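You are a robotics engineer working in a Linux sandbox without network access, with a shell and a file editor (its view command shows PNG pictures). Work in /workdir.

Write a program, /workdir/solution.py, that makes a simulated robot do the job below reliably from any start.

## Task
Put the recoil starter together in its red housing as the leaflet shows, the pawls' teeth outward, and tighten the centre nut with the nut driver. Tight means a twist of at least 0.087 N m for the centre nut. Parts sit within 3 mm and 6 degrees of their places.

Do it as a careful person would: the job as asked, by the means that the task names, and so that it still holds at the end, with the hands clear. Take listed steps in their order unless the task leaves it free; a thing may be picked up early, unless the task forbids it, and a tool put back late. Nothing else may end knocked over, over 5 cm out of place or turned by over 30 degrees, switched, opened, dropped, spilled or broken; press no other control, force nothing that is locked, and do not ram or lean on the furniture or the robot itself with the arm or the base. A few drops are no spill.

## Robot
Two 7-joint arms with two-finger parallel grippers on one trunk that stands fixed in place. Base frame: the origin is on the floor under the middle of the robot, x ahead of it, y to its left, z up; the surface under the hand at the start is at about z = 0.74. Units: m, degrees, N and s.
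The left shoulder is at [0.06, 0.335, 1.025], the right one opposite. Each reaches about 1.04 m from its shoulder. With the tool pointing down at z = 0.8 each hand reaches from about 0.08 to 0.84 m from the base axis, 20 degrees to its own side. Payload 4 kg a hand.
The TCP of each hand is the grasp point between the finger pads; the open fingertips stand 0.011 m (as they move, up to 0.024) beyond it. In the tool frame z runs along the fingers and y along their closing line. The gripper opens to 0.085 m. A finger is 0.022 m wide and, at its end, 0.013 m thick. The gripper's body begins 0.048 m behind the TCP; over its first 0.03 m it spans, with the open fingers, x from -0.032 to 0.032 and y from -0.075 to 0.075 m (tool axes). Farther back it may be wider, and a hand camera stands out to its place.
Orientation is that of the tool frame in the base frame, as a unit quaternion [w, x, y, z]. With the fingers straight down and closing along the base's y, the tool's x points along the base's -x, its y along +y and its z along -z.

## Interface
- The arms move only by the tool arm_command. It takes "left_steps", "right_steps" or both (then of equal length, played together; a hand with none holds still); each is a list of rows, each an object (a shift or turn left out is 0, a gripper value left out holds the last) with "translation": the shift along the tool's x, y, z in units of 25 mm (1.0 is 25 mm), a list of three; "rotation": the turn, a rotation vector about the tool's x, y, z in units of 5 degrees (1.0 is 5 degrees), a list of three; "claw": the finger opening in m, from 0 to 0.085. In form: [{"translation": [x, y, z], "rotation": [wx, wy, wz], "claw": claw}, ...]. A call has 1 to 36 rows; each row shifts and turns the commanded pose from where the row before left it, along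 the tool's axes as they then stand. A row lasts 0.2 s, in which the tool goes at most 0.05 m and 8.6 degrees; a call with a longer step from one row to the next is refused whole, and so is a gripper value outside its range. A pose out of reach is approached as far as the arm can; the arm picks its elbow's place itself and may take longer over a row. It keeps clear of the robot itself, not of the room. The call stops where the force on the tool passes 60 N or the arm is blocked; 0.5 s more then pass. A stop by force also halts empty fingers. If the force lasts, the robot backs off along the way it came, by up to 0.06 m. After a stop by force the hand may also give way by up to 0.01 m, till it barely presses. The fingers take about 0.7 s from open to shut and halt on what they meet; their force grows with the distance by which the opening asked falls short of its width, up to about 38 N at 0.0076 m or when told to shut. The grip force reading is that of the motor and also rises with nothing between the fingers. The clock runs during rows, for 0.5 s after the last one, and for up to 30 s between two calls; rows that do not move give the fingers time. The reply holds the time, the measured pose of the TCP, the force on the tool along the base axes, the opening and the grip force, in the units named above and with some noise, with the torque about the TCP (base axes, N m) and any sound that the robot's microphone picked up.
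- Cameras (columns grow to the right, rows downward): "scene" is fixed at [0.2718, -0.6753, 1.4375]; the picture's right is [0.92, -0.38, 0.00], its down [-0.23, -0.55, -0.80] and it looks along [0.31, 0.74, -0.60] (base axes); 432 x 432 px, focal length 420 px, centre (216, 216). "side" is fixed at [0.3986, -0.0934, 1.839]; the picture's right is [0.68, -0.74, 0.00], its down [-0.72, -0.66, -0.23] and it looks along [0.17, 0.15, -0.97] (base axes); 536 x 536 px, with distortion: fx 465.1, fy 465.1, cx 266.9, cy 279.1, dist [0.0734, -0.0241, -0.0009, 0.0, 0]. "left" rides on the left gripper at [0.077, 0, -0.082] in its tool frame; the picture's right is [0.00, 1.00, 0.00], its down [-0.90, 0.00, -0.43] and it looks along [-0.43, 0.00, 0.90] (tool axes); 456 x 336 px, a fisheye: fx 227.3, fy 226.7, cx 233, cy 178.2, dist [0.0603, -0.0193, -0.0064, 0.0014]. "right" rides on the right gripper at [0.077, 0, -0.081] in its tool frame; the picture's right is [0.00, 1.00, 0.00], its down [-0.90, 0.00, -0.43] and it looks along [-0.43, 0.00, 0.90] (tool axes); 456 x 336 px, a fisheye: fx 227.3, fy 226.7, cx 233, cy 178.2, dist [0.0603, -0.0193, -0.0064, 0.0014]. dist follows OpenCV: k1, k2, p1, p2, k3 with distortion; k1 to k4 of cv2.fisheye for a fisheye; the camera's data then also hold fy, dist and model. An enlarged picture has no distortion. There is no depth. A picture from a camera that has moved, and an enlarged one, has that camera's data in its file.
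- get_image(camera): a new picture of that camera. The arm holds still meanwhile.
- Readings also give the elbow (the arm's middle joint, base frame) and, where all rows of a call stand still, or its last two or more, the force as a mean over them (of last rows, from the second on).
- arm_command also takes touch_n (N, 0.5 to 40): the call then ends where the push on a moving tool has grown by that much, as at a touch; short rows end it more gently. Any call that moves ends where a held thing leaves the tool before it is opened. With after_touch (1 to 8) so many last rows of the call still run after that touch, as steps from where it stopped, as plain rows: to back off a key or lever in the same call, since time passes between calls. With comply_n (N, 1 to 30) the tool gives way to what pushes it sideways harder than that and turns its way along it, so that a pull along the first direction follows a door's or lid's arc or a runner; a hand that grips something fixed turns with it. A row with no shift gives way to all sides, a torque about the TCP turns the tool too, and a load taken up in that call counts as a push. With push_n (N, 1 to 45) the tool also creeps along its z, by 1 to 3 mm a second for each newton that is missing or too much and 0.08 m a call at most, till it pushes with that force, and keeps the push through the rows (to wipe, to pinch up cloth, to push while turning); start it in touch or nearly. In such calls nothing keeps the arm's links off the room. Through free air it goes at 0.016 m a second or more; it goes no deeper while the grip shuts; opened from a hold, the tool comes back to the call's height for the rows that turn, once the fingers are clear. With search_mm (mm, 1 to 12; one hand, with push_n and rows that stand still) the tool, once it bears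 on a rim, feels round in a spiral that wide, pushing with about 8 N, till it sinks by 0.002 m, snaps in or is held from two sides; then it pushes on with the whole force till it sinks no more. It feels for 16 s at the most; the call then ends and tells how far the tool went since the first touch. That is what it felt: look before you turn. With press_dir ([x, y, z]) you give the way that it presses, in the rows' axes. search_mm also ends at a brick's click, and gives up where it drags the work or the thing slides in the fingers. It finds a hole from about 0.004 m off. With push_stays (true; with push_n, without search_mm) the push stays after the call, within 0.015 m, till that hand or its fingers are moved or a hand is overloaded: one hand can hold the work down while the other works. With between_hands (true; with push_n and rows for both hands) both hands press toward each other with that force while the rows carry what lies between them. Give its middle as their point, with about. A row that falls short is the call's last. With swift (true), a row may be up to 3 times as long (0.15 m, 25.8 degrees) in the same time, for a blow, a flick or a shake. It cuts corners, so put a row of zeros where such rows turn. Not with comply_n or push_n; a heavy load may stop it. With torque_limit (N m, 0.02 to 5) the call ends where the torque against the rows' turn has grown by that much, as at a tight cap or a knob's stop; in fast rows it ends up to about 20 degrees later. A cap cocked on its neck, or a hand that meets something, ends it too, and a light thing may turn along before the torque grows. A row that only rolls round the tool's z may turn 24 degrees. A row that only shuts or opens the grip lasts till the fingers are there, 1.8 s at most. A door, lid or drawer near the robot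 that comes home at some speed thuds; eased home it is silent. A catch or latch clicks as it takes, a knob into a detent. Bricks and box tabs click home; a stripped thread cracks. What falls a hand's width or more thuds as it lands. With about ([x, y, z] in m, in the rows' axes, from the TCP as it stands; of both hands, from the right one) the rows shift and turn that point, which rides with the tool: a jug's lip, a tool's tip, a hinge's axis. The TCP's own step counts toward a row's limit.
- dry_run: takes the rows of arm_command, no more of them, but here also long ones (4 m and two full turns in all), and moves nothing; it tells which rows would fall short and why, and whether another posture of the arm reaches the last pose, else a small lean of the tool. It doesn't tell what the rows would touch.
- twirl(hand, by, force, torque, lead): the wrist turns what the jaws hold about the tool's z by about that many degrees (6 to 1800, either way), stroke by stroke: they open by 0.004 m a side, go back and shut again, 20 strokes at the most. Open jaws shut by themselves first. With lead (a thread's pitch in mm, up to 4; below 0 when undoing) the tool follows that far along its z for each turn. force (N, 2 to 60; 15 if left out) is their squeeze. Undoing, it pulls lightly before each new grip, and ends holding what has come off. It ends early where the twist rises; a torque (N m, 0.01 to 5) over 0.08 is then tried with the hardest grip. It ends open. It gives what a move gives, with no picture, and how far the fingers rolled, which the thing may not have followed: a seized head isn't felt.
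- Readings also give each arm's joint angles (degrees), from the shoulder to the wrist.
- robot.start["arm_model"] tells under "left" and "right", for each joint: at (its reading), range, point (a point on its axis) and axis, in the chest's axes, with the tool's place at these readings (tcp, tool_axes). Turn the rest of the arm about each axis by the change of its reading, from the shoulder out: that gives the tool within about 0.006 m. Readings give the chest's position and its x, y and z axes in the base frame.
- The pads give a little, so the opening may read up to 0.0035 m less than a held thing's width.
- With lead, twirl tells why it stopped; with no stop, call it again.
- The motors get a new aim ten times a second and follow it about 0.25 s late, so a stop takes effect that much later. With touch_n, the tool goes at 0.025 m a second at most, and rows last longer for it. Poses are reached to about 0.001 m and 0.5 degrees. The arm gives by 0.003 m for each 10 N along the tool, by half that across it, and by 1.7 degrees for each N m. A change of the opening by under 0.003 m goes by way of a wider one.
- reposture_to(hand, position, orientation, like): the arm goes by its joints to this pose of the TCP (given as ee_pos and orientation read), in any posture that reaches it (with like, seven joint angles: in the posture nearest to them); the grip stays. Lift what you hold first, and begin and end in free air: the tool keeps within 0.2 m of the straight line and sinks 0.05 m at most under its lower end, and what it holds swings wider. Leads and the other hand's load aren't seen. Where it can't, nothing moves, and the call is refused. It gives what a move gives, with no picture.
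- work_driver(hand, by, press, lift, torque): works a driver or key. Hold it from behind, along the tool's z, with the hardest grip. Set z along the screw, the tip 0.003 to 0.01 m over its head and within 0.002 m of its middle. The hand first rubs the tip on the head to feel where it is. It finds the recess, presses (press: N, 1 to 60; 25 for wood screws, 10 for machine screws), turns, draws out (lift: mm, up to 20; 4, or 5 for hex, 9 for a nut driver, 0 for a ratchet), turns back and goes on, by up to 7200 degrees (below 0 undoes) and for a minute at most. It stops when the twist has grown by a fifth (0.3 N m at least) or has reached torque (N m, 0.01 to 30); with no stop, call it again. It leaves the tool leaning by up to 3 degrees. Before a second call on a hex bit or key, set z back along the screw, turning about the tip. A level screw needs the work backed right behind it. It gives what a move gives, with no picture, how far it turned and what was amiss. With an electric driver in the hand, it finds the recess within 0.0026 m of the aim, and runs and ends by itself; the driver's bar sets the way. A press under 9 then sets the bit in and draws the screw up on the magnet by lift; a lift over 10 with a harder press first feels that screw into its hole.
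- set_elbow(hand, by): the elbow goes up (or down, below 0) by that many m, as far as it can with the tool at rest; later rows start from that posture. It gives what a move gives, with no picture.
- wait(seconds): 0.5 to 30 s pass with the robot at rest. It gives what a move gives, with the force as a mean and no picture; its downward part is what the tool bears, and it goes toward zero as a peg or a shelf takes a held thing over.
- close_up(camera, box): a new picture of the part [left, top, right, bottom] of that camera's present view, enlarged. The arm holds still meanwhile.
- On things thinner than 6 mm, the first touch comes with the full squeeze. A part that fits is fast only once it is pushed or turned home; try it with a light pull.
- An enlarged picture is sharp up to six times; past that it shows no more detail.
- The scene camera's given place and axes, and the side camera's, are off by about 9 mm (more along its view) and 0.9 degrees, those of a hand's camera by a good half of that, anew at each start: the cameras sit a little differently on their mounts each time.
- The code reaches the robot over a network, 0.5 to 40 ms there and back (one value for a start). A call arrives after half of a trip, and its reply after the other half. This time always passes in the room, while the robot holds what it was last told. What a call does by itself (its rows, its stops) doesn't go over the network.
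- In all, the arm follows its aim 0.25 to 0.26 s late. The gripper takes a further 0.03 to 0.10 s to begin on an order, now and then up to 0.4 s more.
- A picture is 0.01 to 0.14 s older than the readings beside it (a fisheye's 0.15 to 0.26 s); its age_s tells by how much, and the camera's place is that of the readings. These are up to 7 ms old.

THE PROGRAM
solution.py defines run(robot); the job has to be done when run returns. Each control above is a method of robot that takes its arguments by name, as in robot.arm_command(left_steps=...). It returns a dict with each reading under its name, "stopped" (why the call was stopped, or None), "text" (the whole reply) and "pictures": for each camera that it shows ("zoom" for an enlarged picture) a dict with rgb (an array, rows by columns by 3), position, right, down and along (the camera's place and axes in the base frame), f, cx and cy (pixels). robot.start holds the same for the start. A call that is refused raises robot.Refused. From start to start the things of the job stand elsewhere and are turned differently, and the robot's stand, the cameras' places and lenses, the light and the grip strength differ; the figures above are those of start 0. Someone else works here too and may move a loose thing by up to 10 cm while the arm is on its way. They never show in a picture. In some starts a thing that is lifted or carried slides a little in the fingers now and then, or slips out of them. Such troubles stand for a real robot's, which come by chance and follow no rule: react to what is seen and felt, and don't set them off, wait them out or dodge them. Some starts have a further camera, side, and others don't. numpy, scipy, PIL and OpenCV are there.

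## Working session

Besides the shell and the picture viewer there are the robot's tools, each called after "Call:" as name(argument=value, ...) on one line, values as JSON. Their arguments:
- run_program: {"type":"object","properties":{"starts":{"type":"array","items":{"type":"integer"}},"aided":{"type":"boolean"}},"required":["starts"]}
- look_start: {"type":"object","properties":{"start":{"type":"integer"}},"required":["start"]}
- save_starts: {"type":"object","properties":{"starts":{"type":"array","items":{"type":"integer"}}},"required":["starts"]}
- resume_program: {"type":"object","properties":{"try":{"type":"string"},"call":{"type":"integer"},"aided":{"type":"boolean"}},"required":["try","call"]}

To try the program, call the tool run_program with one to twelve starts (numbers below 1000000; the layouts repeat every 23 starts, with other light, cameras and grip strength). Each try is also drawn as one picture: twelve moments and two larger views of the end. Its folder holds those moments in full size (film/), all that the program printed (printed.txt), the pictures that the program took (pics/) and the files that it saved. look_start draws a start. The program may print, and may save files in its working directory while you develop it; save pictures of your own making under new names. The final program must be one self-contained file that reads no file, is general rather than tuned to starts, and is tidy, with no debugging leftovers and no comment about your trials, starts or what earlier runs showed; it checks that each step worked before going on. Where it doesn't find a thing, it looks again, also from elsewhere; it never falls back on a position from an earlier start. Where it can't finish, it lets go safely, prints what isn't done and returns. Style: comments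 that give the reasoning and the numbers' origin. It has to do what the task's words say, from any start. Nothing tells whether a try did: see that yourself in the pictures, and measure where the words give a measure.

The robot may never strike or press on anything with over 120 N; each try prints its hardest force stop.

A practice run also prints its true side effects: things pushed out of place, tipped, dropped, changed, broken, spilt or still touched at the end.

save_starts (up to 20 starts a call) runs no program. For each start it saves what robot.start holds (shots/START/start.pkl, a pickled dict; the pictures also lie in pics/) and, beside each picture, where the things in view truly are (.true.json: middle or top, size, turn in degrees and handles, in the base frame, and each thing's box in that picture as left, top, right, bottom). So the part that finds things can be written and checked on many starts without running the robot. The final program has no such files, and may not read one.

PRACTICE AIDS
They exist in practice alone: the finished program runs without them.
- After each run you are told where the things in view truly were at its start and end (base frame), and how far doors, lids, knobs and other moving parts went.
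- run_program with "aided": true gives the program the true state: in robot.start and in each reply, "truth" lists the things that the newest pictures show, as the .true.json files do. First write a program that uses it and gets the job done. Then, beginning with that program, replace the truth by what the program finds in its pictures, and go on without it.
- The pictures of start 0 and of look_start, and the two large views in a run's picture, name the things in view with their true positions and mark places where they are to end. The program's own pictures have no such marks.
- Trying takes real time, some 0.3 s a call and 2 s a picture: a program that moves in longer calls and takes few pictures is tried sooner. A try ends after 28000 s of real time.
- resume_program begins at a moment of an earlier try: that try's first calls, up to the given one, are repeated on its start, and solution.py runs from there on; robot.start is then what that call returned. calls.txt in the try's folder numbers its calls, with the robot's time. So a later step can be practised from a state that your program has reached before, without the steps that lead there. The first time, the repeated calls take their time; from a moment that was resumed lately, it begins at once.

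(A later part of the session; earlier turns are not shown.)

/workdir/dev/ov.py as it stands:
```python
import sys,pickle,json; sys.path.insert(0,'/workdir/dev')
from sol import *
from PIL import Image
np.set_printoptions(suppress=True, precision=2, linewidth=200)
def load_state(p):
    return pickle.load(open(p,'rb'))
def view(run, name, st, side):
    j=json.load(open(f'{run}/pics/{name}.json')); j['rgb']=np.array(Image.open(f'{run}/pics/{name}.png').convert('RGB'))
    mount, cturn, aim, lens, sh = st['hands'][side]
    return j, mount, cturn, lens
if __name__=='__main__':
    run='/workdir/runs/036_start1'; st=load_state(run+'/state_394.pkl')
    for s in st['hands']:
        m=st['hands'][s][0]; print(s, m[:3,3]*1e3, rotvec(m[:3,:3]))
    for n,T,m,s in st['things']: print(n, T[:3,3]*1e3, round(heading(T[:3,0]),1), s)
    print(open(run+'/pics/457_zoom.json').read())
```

```bash
cd /workdir && ls && ls src dev runs | head -120 && wc -l src/*.py && cat build.py
```

```text
build.py
dev
mont.py
pics
runs
shots
solution.py
src
src_bak_1
src_bak_2
start0
v
dev:
bench0.pkl
bench1.pkl
bench10.pkl
bench11.pkl
bench2.pkl
bench3.pkl
bench4.pkl
bench5.pkl
bench6.pkl
bench8.pkl
bench9.pkl
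blue.pkl
cal0.pkl
cal0.py
cal1.py
cassette.pkl
chk.py
col.py
collect.py
data.py
dd.py
dims.py
drv.py
e1.py
e2.py
e3.py
e4.py
ed.py
friction.pkl
harness.py
loc.py
m2.py
m3.py
m4.py
meas.py
mk.py
mont.py
nut.pkl
ov.py
ov2.py
ov3.py
pawl.pkl
pl.py
plate.pkl
pw.py
r1.py
r10.py
r11.py
r12.py
r13.py
r2.py
r3.py
r4.py
r5.py
r6.py
r7.py
r8.py
r9.py
reel.pkl
rp.py
sk.py
sol.py
steel.pkl
sv.py
t1.py
t2.py
x0.py

runs:
002_start0
003_start0
004_start0
005_start0
006_start0
007_start4
007_start8
008_start0
008_start1
008_start10
008_start11
008_start2
008_start3
008_start5
008_start6
008_start7
008_start9
009_start0
010_start0
011_start0
012_start0
013_start0
014_start0
015_start0
016_start0
017_start0
018_start0
019_start0
020_start0
021_start0
022_start0
023_start0
024_start0
025_start0
026_start0
027_start0
028_start0
029_start0
030_start0
031_start0
032_start0
033_start0
034_start0
035_start0
036_start1
036_start4
036_start6
037_start1
038_start2
038_start3
   104 src/a_head.py
   283 src/b_shapes.py
   263 src/c_view.py
   245 src/d_hand.py
   171 src/e_bench.py
   146 src/f_plan.py
   492 src/g_job.py
   311 src/h_driver.py
  2015 total
import glob, sys
extra = sys.argv[1:]
src = ''.join(open(f).read() for f in sorted(glob.glob('/workdir/src/*.py')))
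open('/workdir/dev/sol.py', 'w').write(src.rstrip() + '\n')
open('/workdir/solution.py', 'w').write(src.rstrip() + '\n' + ''.join('\n\n' + open(f).read() for f in extra))
```

```bash
cd /workdir && cat dev/harness.py && cat dev/r13.py && cat dev/t2.py
```

```text
import pickle, os, glob, time, traceback
np.set_printoptions(suppress=True, linewidth=200, precision=2)
CALLS, JOB, LAST = [0], [], {}
LOGFILE = open('log.txt', 'w')
def fmt(x):
    if isinstance(x, np.ndarray) and x.shape == (3,) and np.abs(x).max() < 1.2 and x[2] > .7 and x[0] > .3: return np.round(x, 4).tolist()
    return round(float(x), 4) if isinstance(x, float) else x
def log(*a):
    builtin_print('[%d %.0f]' % (CALLS[0], JOB[0].link.readings['t'] if JOB else 0), *map(fmt, a), flush=True, file=LOGFILE)
import builtins; builtin_print = builtins.print
def print(*a):
    log('!!', *a); builtin_print('[%d]' % CALLS[0], *a, flush=True)
_call = Link.call
def _counted(self, control, **k):
    CALLS[0] += 1
    r = _call(self, control, **k)
    if r.get('truth') is not None and r.get('pictures'): LAST['truth'] = r['truth']
    if r.get('stopped'): log('  stop', control, r['stopped'][:60] if 'as much as was asked' in r['stopped'] else r['stopped'])
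    for key in r:
        if 'sound' in key or 'heard' in key: log('  SOUND', r[key])
    return r
Link.call = _counted
_init = Workshop.__init__
def _init2(self, robot):
    _init(self, robot); JOB.append(self)
Workshop.__init__ = _init2
SH = {v.name: v for v in list(globals().values()) if isinstance(v, Shape)}
TRUE = {HOLDER: 'holder', REEL: 'reel', PLATE: 'plate', CASSETTE: 'cassette', BLUE_WASHER: 'blue', STEEL_WASHER: 'steel', PAWL: 'pawl', SPRING: 'friction', NUT: 'centre nut', DRIVER: 'driver', LEAFLET: 'leaflet'}
def seen(job, shape):
    return [(t['centre'], t['yaw'], t.get('tilt')) for t in LAST.get('truth', []) if TRUE[shape] in t['name']]
def stock_report(job):
    return ''.join('\n      %s %s rest %d' % (t.shape.name, t.centre.round(3).tolist(), t.shape.rests.index(t.rest)) for t in job.bench.things)
def checkpoint(job, left):
    st = dict(things=[(t.shape.name, t.pose, t.measured, t.seated) for t in job.bench.things], hands={h.side: (h.mount, h.camera_turn, h.aim, h.lens, h.shoulder) for h in job.hands}, first=job.hands[0].side, calls=CALLS[0], left=left)
    pickle.dump(st, open(f'state_{CALLS[0]}.pkl', 'wb')); log('CHECKPOINT', left, 'cpu', round(time.process_time()))
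save = checkpoint
def restore(cls, robot, path, call=None):
    st = pickle.load(open(path, 'rb'))
    job = cls.__new__(cls); job.link = Link(robot); job.hands = []; job.wide_views, job.tiles = [], []
    for side in (st['first'], 'left' if st['first'] == 'right' else 'right'):
        h = Hand.__new__(Hand); h.astray = False; h.link, h.side, h.sign, h.grip = job.link, side, 1 if side == 'left' else -1, None
        h.mount, h.camera_turn, h.aim, h.lens, h.shoulder = st['hands'][side]; job.hands.append(h)
    job.bench = Bench(st['things'][0][1])
    for n, T, m, s in st['things'][1:]:
        t = Thing(SH[n], T); t.measured, t.seated = m, s; job.bench.things.append(t)
    CALLS[0] = call or st['calls']; JOB.append(job); job.left = st.get('left')
    if call:
        for h in job.hands: h.aim = h.pose
    return job
def go_on(robot, path):
    job = restore(Job, robot, path)
    steps = list(job.steps())[-job.left:]
    while steps:
        job.persevere(steps.pop(0)[1]); checkpoint(job, len(steps))
    job.withdraw()
def tail(r):
    return {k: v for k, v in r.items() if not k.startswith(('left', 'right', 'chest')) and k not in ('t', 'text', 'truth', 'pictures') and v is not None}
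def true(r, name):
    return [(t['centre'], t['yaw'], t.get('tilt'), t['foot_top_z']) for t in r.get('truth', []) if name in t['name']]
def truth_of(job, *names):
    r = job.link.robot.get_image(camera='scene'); CALLS[0] += 1
    return [(true(r, n)[0][1], true(r, n)[0][3][0]) if true(r, n) else None for n in names]
DUMP = []
def dump():
    for t in DUMP:
        for v in t[3]: v.fields = {}
    pickle.dump([(a, b, c, [v.__dict__ for v in d], [(f.boxes, p) for f, p in e if isinstance(f, Fingers)]) for a, b, c, d, e in DUMP], open('dump.pkl', 'wb'))
KEPT = []
def keep(*a):
    KEPT.append([[{k: x for k, x in v.__dict__.items() if k != 'fields'} for v in t] if isinstance(t, list) else t for t in a])
    pickle.dump(KEPT[-1], open(f'kept_{CALLS[0]}.pkl', 'wb')); return ''
def plain(v): return {k: x for k, x in v.__dict__.items() if k != 'fields'}
_look = Hand.look
TRUTHS = {}
def _look2(self, *a):
    v = _look(self, *a); v.side, v.tool, v.opening = self.side, self.pose, self.opening
    for t in LAST.get('truth', []):
        if not any(flat_distance(t['centre'], u['centre']) < .01 for u in TRUTHS.setdefault(t['name'], [])): TRUTHS[t['name']].append(t)
    return v
Hand.look = _look2
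def keep_survey(job):
    pickle.dump(dict(housing=job.bench.housing.pose, wide=[plain(v) for v in job.wide_views], tiles=[plain(v) for v in job.tiles],
                     truth=[t for ts in TRUTHS.values() for t in ts]), open('survey.pkl', 'wb'))
def run(robot):
    job = Job(robot)
    job.persevere(job.get_ready); checkpoint(job, 15)
    job.survey(); keep_survey(job)
from ov import *
import types
def mkjob(start, state):
    s0=pickle.load(open(f'/workdir/shots/{start}/start.pkl','rb')); st=load_state(state)
    job=Job(types.SimpleNamespace(start=s0)); SH={v.name:v for v in globals().values() if isinstance(v,Shape)}
    job.bench=Bench(st['things'][0][1])
    for n,T,m,s in st['things'][1:]:
        t=Thing(SH[n],T); t.measured,t.seated=m,s; job.bench.things.append(t)
    return job
if __name__=='__main__':
    job=mkjob(2,'/workdir/runs/038_start2/state_94.pkl')
    job.bench.things=[t for t in job.bench.things if not(t.shape is PAWL and t.centre[1]>0)]
    c=[t for t in job.bench.things if t.shape is CASSETTE][0]
    g=plan_fitting(job.bench,job.hands,c,job.seats(CASSETTE,16))
    print(g.hand.side, angle(g.tool[:3,2],-Z), CASSETTE.centre(g.hold)*1e3, tip_length(.058), g.drop, g.hand.roll(g.tool))
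```

```bash
cd /workdir && cat src/a_head.py src/b_shapes.py
```

```text
"""Assembles the recoil starter as its leaflet shows and tightens the centre nut.

1. Both hand cameras are calibrated on the housing's vent slots, which also places the housing.
2. The table is surveyed, and whatever lies in the housing is taken out.
3. In the leaflet's order each part is measured, stood upright if need be, picked up, measured again in
   the fingers, fitted by touch and then looked at in its seat.
4. The nut is run down finger-tight. One hand then takes the nut driver by its neck and tightens the nut
   stroke by stroke, while the other hand's camera watches the socket. The driver goes back where it lay.

Lengths are in metres and angles in degrees; poses are 4 x 4 matrices in the base frame. The sizes of the
parts and of the gripper were measured in calibrated close-ups.
"""
import functools
import itertools
import math

import cv2
import numpy as np
from scipy.optimize import least_squares
from scipy.spatial import cKDTree
from scipy.spatial.transform import Rotation

MM = 0.001
X, Y, Z = np.eye(3)
DOWN = np.diag([-1.0, 1.0, -1.0])     # fingers down, closing along y, camera on the robot's side


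class Trouble(Exception):
    """A step has failed in a way that a fresh look and another try may mend."""


class GiveUp(Exception):
    """The job cannot be finished."""


# ---------------------------------------------------------------------------------------------- geometry

def unit(v):
    return v / (np.linalg.norm(v, axis=-1, keepdims=True) + 1e-12)


def turn(axis, degrees):
    return Rotation.from_rotvec(unit(np.asarray(axis, float)) * math.radians(degrees)).as_matrix()


def swing(a, b):
    """The shortest rotation that takes direction a to direction b."""
    axis = np.cross(a, b)
    if np.linalg.norm(axis) < 1e-9:
        axis = np.cross(a, X if abs(a[0]) < 0.9 else Y)
    return turn(axis, angle(a, b))


def angle(a, b):
    return math.degrees(math.atan2(np.linalg.norm(np.cross(a, b)), np.dot(a, b)))


def heading(v):
    return math.degrees(math.atan2(v[1], v[0]))


def wrap(degrees, period=360.0):
    return (degrees + period / 2) % period - period / 2


def rotvec(R):
    return Rotation.from_matrix(R).as_rotvec(degrees=True)


def frame(R=np.eye(3), p=(0, 0, 0)):
    T = np.eye(4)
    T[:3, :3], T[:3, 3] = R, p
    return T


def level(p, yaw=0.0):
    return frame(turn(Z, yaw), p)


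def inv(T):
    return frame(T[:3, :3].T, -T[:3, :3].T @ T[:3, 3])


def apply(T, points):
    return np.asarray(points) @ T[:3, :3].T + T[:3, 3]


def shifted(T, by):
    return frame(T[:3, :3], T[:3, 3] + by)


def turned(T, R, about):
    return frame(R @ T[:3, :3], about + R @ (T[:3, 3] - about))


def blend(A, B, s):
    R = Rotation.from_rotvec(s * rotvec(B[:3, :3] @ A[:3, :3].T), degrees=True).as_matrix()
    return frame(R @ A[:3, :3], A[:3, 3] + s * (B[:3, 3] - A[:3, 3]))


def flat_distance(a, b):
    return math.hypot(a[0] - b[0], a[1] - b[1])


# ------------------------------------------------------------------------------------------------ shapes
# Shapes are given in millimetres, with the origin under their middle and z up as assembled.

class Lathe:
    """A body of revolution about z, from (z, radius) pairs and the radius of its bore."""

    def __init__(self, profile, bore=0.0):
        self.z, self.r = np.array(profile, float).T * MM
        self.bore = bore * MM

    def distance(self, P):
        rho, z = np.hypot(P[..., 0], P[..., 1]), P[..., 2]
        d = np.maximum(rho - np.interp(z, self.z, self.r), np.maximum(self.z[0] - z, z - self.z[-1]))
        return np.maximum(d, self.bore - rho) if self.bore else d

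    def outline(self, eye, spacing):
        """Points and directions of the two lines along which a ray from the eye grazes the side."""
        n = max(2, round((self.z[-1] - self.z[0]) / spacing))
        z = self.z[0] + (np.arange(n) + 0.5) / n * (self.z[-1] - self.z[0])
        r = np.interp(z, self.z, self.r)
        slope = (np.interp(z + 0.1 * MM, self.z, self.r) - r) / (0.1 * MM)
        cosine = (r + slope * (eye[2] - z)) / (math.hypot(eye[0], eye[1]) + 1e-9)
        z, r, slope, cosine = (np.tile(v[np.abs(cosine) < 0.95], 2) for v in (z, r, slope, cosine))
        a = math.atan2(eye[1], eye[0]) + np.arccos(cosine) * np.repeat([1, -1], len(z) // 2)
        return (np.c_[r * np.cos(a), r * np.sin(a), z],
                unit(np.c_[slope * np.cos(a), slope * np.sin(a), np.ones(len(z))]))

    def skin(self):
        heights = np.linspace(self.z[0], self.z[-1], 2 + int((self.z[-1] - self.z[0]) / (4 * MM)))
        rings = [(np.interp(z, self.z, self.r), z) for z in heights]
        if self.bore:
            rings.append((self.bore, self.z[-1]))
        return np.vstack([sample(ring(r / MM, z / MM), 3 * MM)[0] for r, z in rings])


class Prism:
    """An upright prism on a convex polygon whose corners run anticlockwise."""

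    def __init__(self, polygon, bottom, top):
        self.polygon, self.bottom, self.top = np.array(polygon, float), bottom, top
        side = np.roll(self.polygon, -1, 0) - self.polygon
        self.normals = unit(np.c_[side[:, 1], -side[:, 0]])
        self.offsets = (self.normals * self.polygon).sum(1) * MM

    def distance(self, P):
        side = (P[..., :2] @ self.normals.T - self.offsets).max(-1)
        return np.maximum(side, np.maximum(self.bottom * MM - P[..., 2], P[..., 2] - self.top * MM))

    def edges(self):
        return ([loop(self.polygon, self.bottom), loop(self.polygon, self.top)]
                + [[(x, y, self.bottom), (x, y, self.top)] for x, y in self.polygon])

    def corners(self):
        return np.vstack([loop(self.polygon, self.bottom)[1:], loop(self.polygon, self.top)[1:]]) * MM

    def skin(self):
        return np.vstack([self.corners()] + [sample(edge, 3 * MM)[0] for edge in self.edges()])


def rectangle(length, width, x=0.0, y=0.0, yaw=0.0):
    corners = np.array([(-1, -1), (1, -1), (1, 1), (-1, 1)]) * (length / 2, width / 2) + (x, y)
    return corners @ turn(Z, yaw)[:2, :2].T


def regular(radius, sides):
    a = np.arange(sides) * 2 * math.pi / sides
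    return radius * np.c_[np.cos(a), np.sin(a)]


def loop(polygon, z):
    return np.array([(x, y, z) for x, y in [*polygon, polygon[0]]], float)


def ring(radius, z):
    return loop(regular(radius, 72), z)


def sample(line, spacing):
    """Evenly spaced points on a polyline, and its direction at each."""
    line = np.array(line, float) * MM
    step = np.diff(line, axis=0)
    ends = np.r_[0, np.cumsum(np.linalg.norm(step, axis=1))]
    n = max(round(ends[-1] / spacing), 12 if len(line) > 12 else 1)
    s = (np.arange(n) + 0.5) / n * ends[-1]
    i = np.searchsorted(ends, s) - 1
    return line[i] + unit(step[i]) * (s - ends[i])[:, None], unit(step[i])


class Rest:
    """A way in which a part can lie.

    down is the part's own direction that then points down, and period the yaw after which it looks the same
    (0 if it is round). A part that lies wrongly is next turned onto another side; it may be let go short of
    that by some degrees, as it topples the rest of the way."""

    def __init__(self, down, period=0, onto=None, short=0):
        self.down, self.period, self.onto, self.short = unit(np.array(down, float)), period, onto, short

    def rotations(self, step):
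        return [turn(Z, yaw) @ swing(self.down, -Z) for yaw in np.arange(0, max(self.period, 1), step)]


class Pinch:
    """A direction in which the fingers can close on a part, and the part's width that way.

    patch lies midway between the two faces that the pads meet, and ledge is the height of any wider portion
    under the pads. A rough pinch will do to move a part, but not to fit it."""

    def __init__(self, axis, width, xs, ys, zs, ledge=0, rough=False):
        self.axis, self.width, self.ledge, self.rough = axis, width * MM, ledge * MM, rough
        self.patch = np.array(list(itertools.product(xs, ys, zs)), float) * MM


def diameters(width, bottom, top, angles=range(0, 180, 10), **options):
    return [Pinch(turn(Z, a) @ X, width, [0], [0], np.linspace(bottom, top, 8), **options) for a in angles]


class Shape:
    """A rigid body: solids for hiding and collisions, and the edges that show in a picture."""

    def __init__(self, name, solids, edges, spacing, rests=(Rest(-Z),), pinches=()):
        self.name, self.solids, self.spacing, self.rests, self.pinches = name, solids, spacing * MM, rests, pinches
        self.points, self.directions = map(np.vstack, zip(*(sample(e, self.spacing) for e in edges)))
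        self.skin = np.vstack([solid.skin() for solid in solids])
        self.middle = (self.skin.min(0) + self.skin.max(0)) / 2
        self.radius = np.linalg.norm(self.skin - self.middle, axis=1).max()
        self.height = self.skin[:, 2].max()

    def distance(self, P):
        """Roughly the distance of points from the body, negative inside it."""
        return np.min([solid.distance(P) for solid in self.solids], axis=0)

    def hides(self, P, eye, steps):
        """Whether the body stands between points and the eye, all in its own frame."""
        path = P[:, None] + unit(eye - P)[:, None] * steps[:, None]
        return (self.distance(path) < -0.1 * MM).any(1)

    def seen(self, T, eye, blockers=()):
        """The edge points and their directions that an eye sees with the body at T."""
        own_eye = apply(inv(T), eye)
        parts = [(self.points, self.directions)]
        parts += [s.outline(own_eye, self.spacing) for s in self.solids if isinstance(s, Lathe)]
        P, D = map(np.vstack, zip(*parts))
        keep = ~self.hides(P, own_eye, np.geomspace(0.4 * MM, 2 * self.radius, 14))
        P, D = apply(T, P[keep]), D[keep] @ T[:3, :3].T
        for shape, pose in blockers:
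            keep = ~shape.hides(apply(inv(pose), P), apply(inv(pose), eye), np.arange(2, 90, 2) * MM)
            P, D = P[keep], D[keep]
        return P, D

    def centre(self, T):
        return apply(T, self.middle)

    def lowest(self, T):
        return apply(T, self.skin)[:, 2].min()

    def resting(self, R, point, floor):
        """The pose with rotation R that has its middle over a point and stands on a floor."""
        T = frame(R, np.asarray(point) - R @ self.middle)
        return shifted(T, Z * (floor - self.lowest(T)))


def tube(name, radius, bore, height, spacing, coils=(), **options):
    circles = [(radius, 0), (radius, height), (bore, 0), (bore, height)] + [(radius, z) for z in coils]
    return Shape(name, [Lathe([(0, radius), (height, radius)], bore)], [ring(*c) for c in circles], spacing, **options)


# The sizes are those of the edges as they show; the edges are bevelled by about 0.3 mm.
CASSETTE = tube('spring cassette', 29, 7.7, 12, 3, pinches=diameters(58, 3.5, 12))
BLUE_WASHER = tube('blue washer', 16.9, 7.7, 4.9, 2, pinches=diameters(33.8, 1.5, 4.9))
STEEL_WASHER = tube('steel washer', 10.7, 3.35, 1.9, 1.5, pinches=diameters(21.4, 0, 1.9))
SPRING = tube('friction spring', 10.1, 8, 12, 1.5, coils=[6], rests=[Rest(-Z), Rest(Y, 180, onto=-Z, short=25)],
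              pinches=[*diameters(20.2, 2, 10), Pinch(Z, 12, [-8, 0, 8], [-4, 0, 4], [6], rough=True)])
PLATE = Shape('guide plate', [Lathe([(0, 33.7), (2.3, 33.7)], 3.5), Lathe([(2.3, 13.7), (12, 13.7)], 3.5)],
              [ring(33.7, 0), ring(33.7, 2.3), ring(13.7, 2.3), ring(13.7, 12), ring(3.5, 12)], 3,
              pinches=diameters(27.4, 5.5, 12, ledge=2.3))

NUT_BODY = Prism(regular(5.6, 6), 0, 4.7)       # M6: 10 mm across the flats, corners on x
NUT = Shape('centre nut', [NUT_BODY], NUT_BODY.edges() + [ring(3.45, 0), ring(3.45, 4.7)], 0.9,
            rests=[Rest(-Z, 60), Rest(Y, 180, onto=-Z, short=30)],
            pinches=[*diameters(9.8, 0, 4.7, (30, 90, 150)), *diameters(11.2, 0, 4.7, rough=True),
                     Pinch(Z, 4.7, [-3, 3], [-3, 0, 3], [2.35], rough=True)])

POCKET_X, POCKET_DEPTH = 27, 5.5                # the pockets lie on the reel's x axis
REEL_BLOCK = Prism(rectangle(79.8, 47.6), 16, 29.8)
REEL = Shape('rope reel', [Lathe([(0, 69.8), (16, 69.8)], 7.7), REEL_BLOCK],
             [ring(69.8, 0), ring(69.8, 16), ring(7.7, 29.8), *REEL_BLOCK.edges(),
              *(loop(rectangle(11.6, 25.5, x), 29.8) for x in (POCKET_X, -POCKET_X))], 3, rests=[Rest(-Z, 180)],
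             pinches=[Pinch(Y, 47.6, [-8, 0, 8], [0], [20, 24, 28], ledge=16)])

# The pawl is a bar along y, rounded at -y. Its tooth points along x and is flush with the bar's top.
# It stays upright only if it is set down squarely, but topples safely onto its broad back.
PAWL_BAR = Prism([(4.8, 11.9), (-4.8, 11.9), (-4.8, -9.4), (-4.1, -11.2), (-2.3, -11.9), (2.3, -11.9), (4.1, -11.2),
                  (4.8, -9.4)], 0, 14.9)
PAWL_TOOTH = Prism([(4, 11.9), (4, -2.7), (4.8, -2.7), (14.7, 11.9)], 6.8, 14.9)
PAWL = Shape('pawl', [PAWL_BAR, PAWL_TOOTH],
             [loop(PAWL_BAR.polygon, 0), loop([*PAWL_BAR.polygon[1:], *PAWL_TOOTH.polygon[2:]], 14.9),
              [(4.8, 11.9, 0), (4.8, 11.9, 6.8), (14.7, 11.9, 6.8), (4.8, -2.7, 6.8)],
              [(14.7, 11.9, 6.8), (14.7, 11.9, 14.9)], [(-4.8, 11.9, 0), (-4.8, 11.9, 14.9)]], 1.5,
             rests=[Rest(-Z, 360), Rest(-X, 360, onto=-Z, short=6), Rest(Z, 360, onto=-X, short=25),
                    Rest(Y, 360, onto=-X, short=30), Rest(-Y, 360, onto=-X, short=30),
                    Rest((0.91, -0.41, 0), 360, onto=Y, short=28), Rest((0.57, 0, -0.82), 360, onto=-Z, short=0)],
             pinches=[Pinch(Y, 23.8, [-2, 0, 2], [0], range(1, 15)),
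                      Pinch(Z, 14.9, [-4, 0, 4], range(-10, 11, 2), [7.45], rough=True),
                      Pinch(X, 9.6, [0], [-9, -7.5, -6], range(2, 15, 2), rough=True),
                      *(Pinch(turn(Z, -a) @ X, 19.5 * math.cos(math.radians(a)), [-4.8, 14.7], [11.9], range(8, 15),
                              rough=True) for a in (4, 14, 22))])        # from the corner to the tooth's tip

# The driver's origin is the mouth of its socket; z runs to the end of the handle, which is 34 mm wide and
# 30 mm high as it lies. It rests on the socket and the handle, so its axis rises by 2.5 degrees.
SOCKET_PROFILE = [(0, 7.3), (22.5, 7.3), (28.5, 3.1)]
SOCKET = Shape('socket', [Lathe(SOCKET_PROFILE)], [ring(r, z) for z, r in SOCKET_PROFILE], 0.9)
DRIVER = Shape('nut driver', [Lathe([*SOCKET_PROFILE, (125.5, 3.1)]),
                              Lathe([(125.5, 8), (127.5, 11.5), (132.5, 13.2), (146.5, 12.3), (160.5, 15), (175.5, 16.5),
                                     (215.5, 16.8), (222.5, 16), (227.5, 13), (230.5, 7)])],
               [ring(7.3, 0), ring(8, 125.5), ring(9, 230)], 2.5, rests=[Rest((1, 0, -0.04), 360)])

# Heights on the housing count from the table top, and one ear points along -x.
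FLOOR, POST_TOP, STUD_TOP = 16, 72, 96
SLOT_RADIUS, SLOT_HEIGHT = 56 * MM, 16 * MM   # 18 dark slots, the first at 10 degrees
BOARD = Prism(rectangle(199, 229), 0, 12)
EARS = [Prism(rectangle(17, 18, 90, 0, a), 12, 42) for a in (60, 180, 300)]
HOUSING = Shape('housing', [BOARD, *EARS, Lathe([(12, 82), (FLOOR, 82)]), Lathe([(FLOOR, 82), (42, 82)], 79.5),
                            Lathe([(FLOOR, 7), (70, 7), (POST_TOP, 5.4)]), Lathe([(POST_TOP, 3), (STUD_TOP, 3)])],
                [*(edge for solid in (BOARD, *EARS) for edge in solid.edges()),
                 *(loop(rectangle(27.5, 5, 56, 0, a), FLOOR) for a in range(10, 360, 20)),
                 *(ring(*circle) for circle in ((82, 12), (82, 42), (79.5, 42), (79.5, FLOOR), (7, FLOOR), (7, 70)))], 4)
SCREWS = np.vstack([loop(rectangle(177, 206), 12)[1:], loop(regular(93, 6)[1::2], 42)[1:]]) * MM

# The holder is a board with two ribs along y, on which the washers lie, and a peg.
HOLDER_BOARD = Prism(rectangle(200, 180), 0, 16)
HOLDER_RIBS = [Prism(rectangle(8, 36, -60, 50), 16, 24), Prism(rectangle(8, 36, 0, 50), 16, 24),
               Prism(regular(6, 8) + (60, 50), 16, 24)]
HOLDER = Shape('holder', [HOLDER_BOARD, *HOLDER_RIBS],
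               HOLDER_BOARD.edges() + [loop(rib.polygon, z) for rib in HOLDER_RIBS for z in (16, 24)], 4,
               rests=[Rest(-Z, 360)])

# The leaflet is an A3 sheet that rises along x from its lower edge, which is the y axis.
LEAFLET_SLOPE = 60
LEAFLET_SHEET = Prism(rectangle(297, 420, 148.5), -150, 0)
LEAFLET = Shape('leaflet', [LEAFLET_SHEET], [[(60, -210, 0), (0, -210, 0), (0, 210, 0), (60, 210, 0)]], 5)


def tip_length(opening):
    """How far the fingertips stand beyond the TCP; they swing on an arc as they open."""
    return float(np.interp(opening, [0, 0.022, 0.034, 0.045, 0.058, 0.07, 0.085],
                           [0.0241, 0.024, 0.023, 0.0217, 0.0191, 0.0161, 0.0108]))


def gripper_boxes(width, play=0.0):
    """The gripper as boxes in the tool frame (rows of x0, x1, y0, y1, z0, z1), the eight of the fingers first.

    They take in the room that each finger needs to open by play."""
    y, out, tip = width / 2 / MM, (width / 2 + play) / MM, tip_length(width) / MM
    finger = [(-11, 11, y, out + 7.5, tip - 5, tip), (-11, 11, y, out + 13.5, tip - 42, tip - 5),
              (-19, 19, y, out + 33, tip - 62, tip - 42), (-20, 20, y, 76, -95, tip - 58)]
    mirrored = [(x0, x1, -y1, -y0, z0, z1) for x0, x1, y0, y1, z0, z1 in finger]
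    body = [(-32, 32, -45, 45, -100, -46.5), (-46, 46, -46, 46, -330, -100), (-63, -38, -18, 18, -122, -83),
            (40, 100, -17, 17, -125, -81), (40, 82, -52, 52, -172, -140)]
    return np.array(finger + mirrored + body) * MM


class Fingers:
    """The two fingers at some opening, as something that hides edges from the hand's camera."""

    def __init__(self, opening):
        self.boxes = gripper_boxes(opening)[[0, 1, 2, 4, 5, 6]] + np.tile([-0.7 * MM, 0.7 * MM], 3)

    def distance(self, P):
        return box_distance(P, self.boxes)

    hides = Shape.hides


def box_corners(boxes):
    return boxes[:, list(itertools.product((0, 1), (2, 3), (4, 5)))].reshape(-1, 3)


def box_distance(P, boxes):
    beyond = np.maximum(boxes[:, 0::2] - P[..., None, :], P[..., None, :] - boxes[:, 1::2])
    return (np.linalg.norm(np.maximum(beyond, 0), axis=-1) + np.minimum(beyond.max(-1), 0)).min(-1)
```

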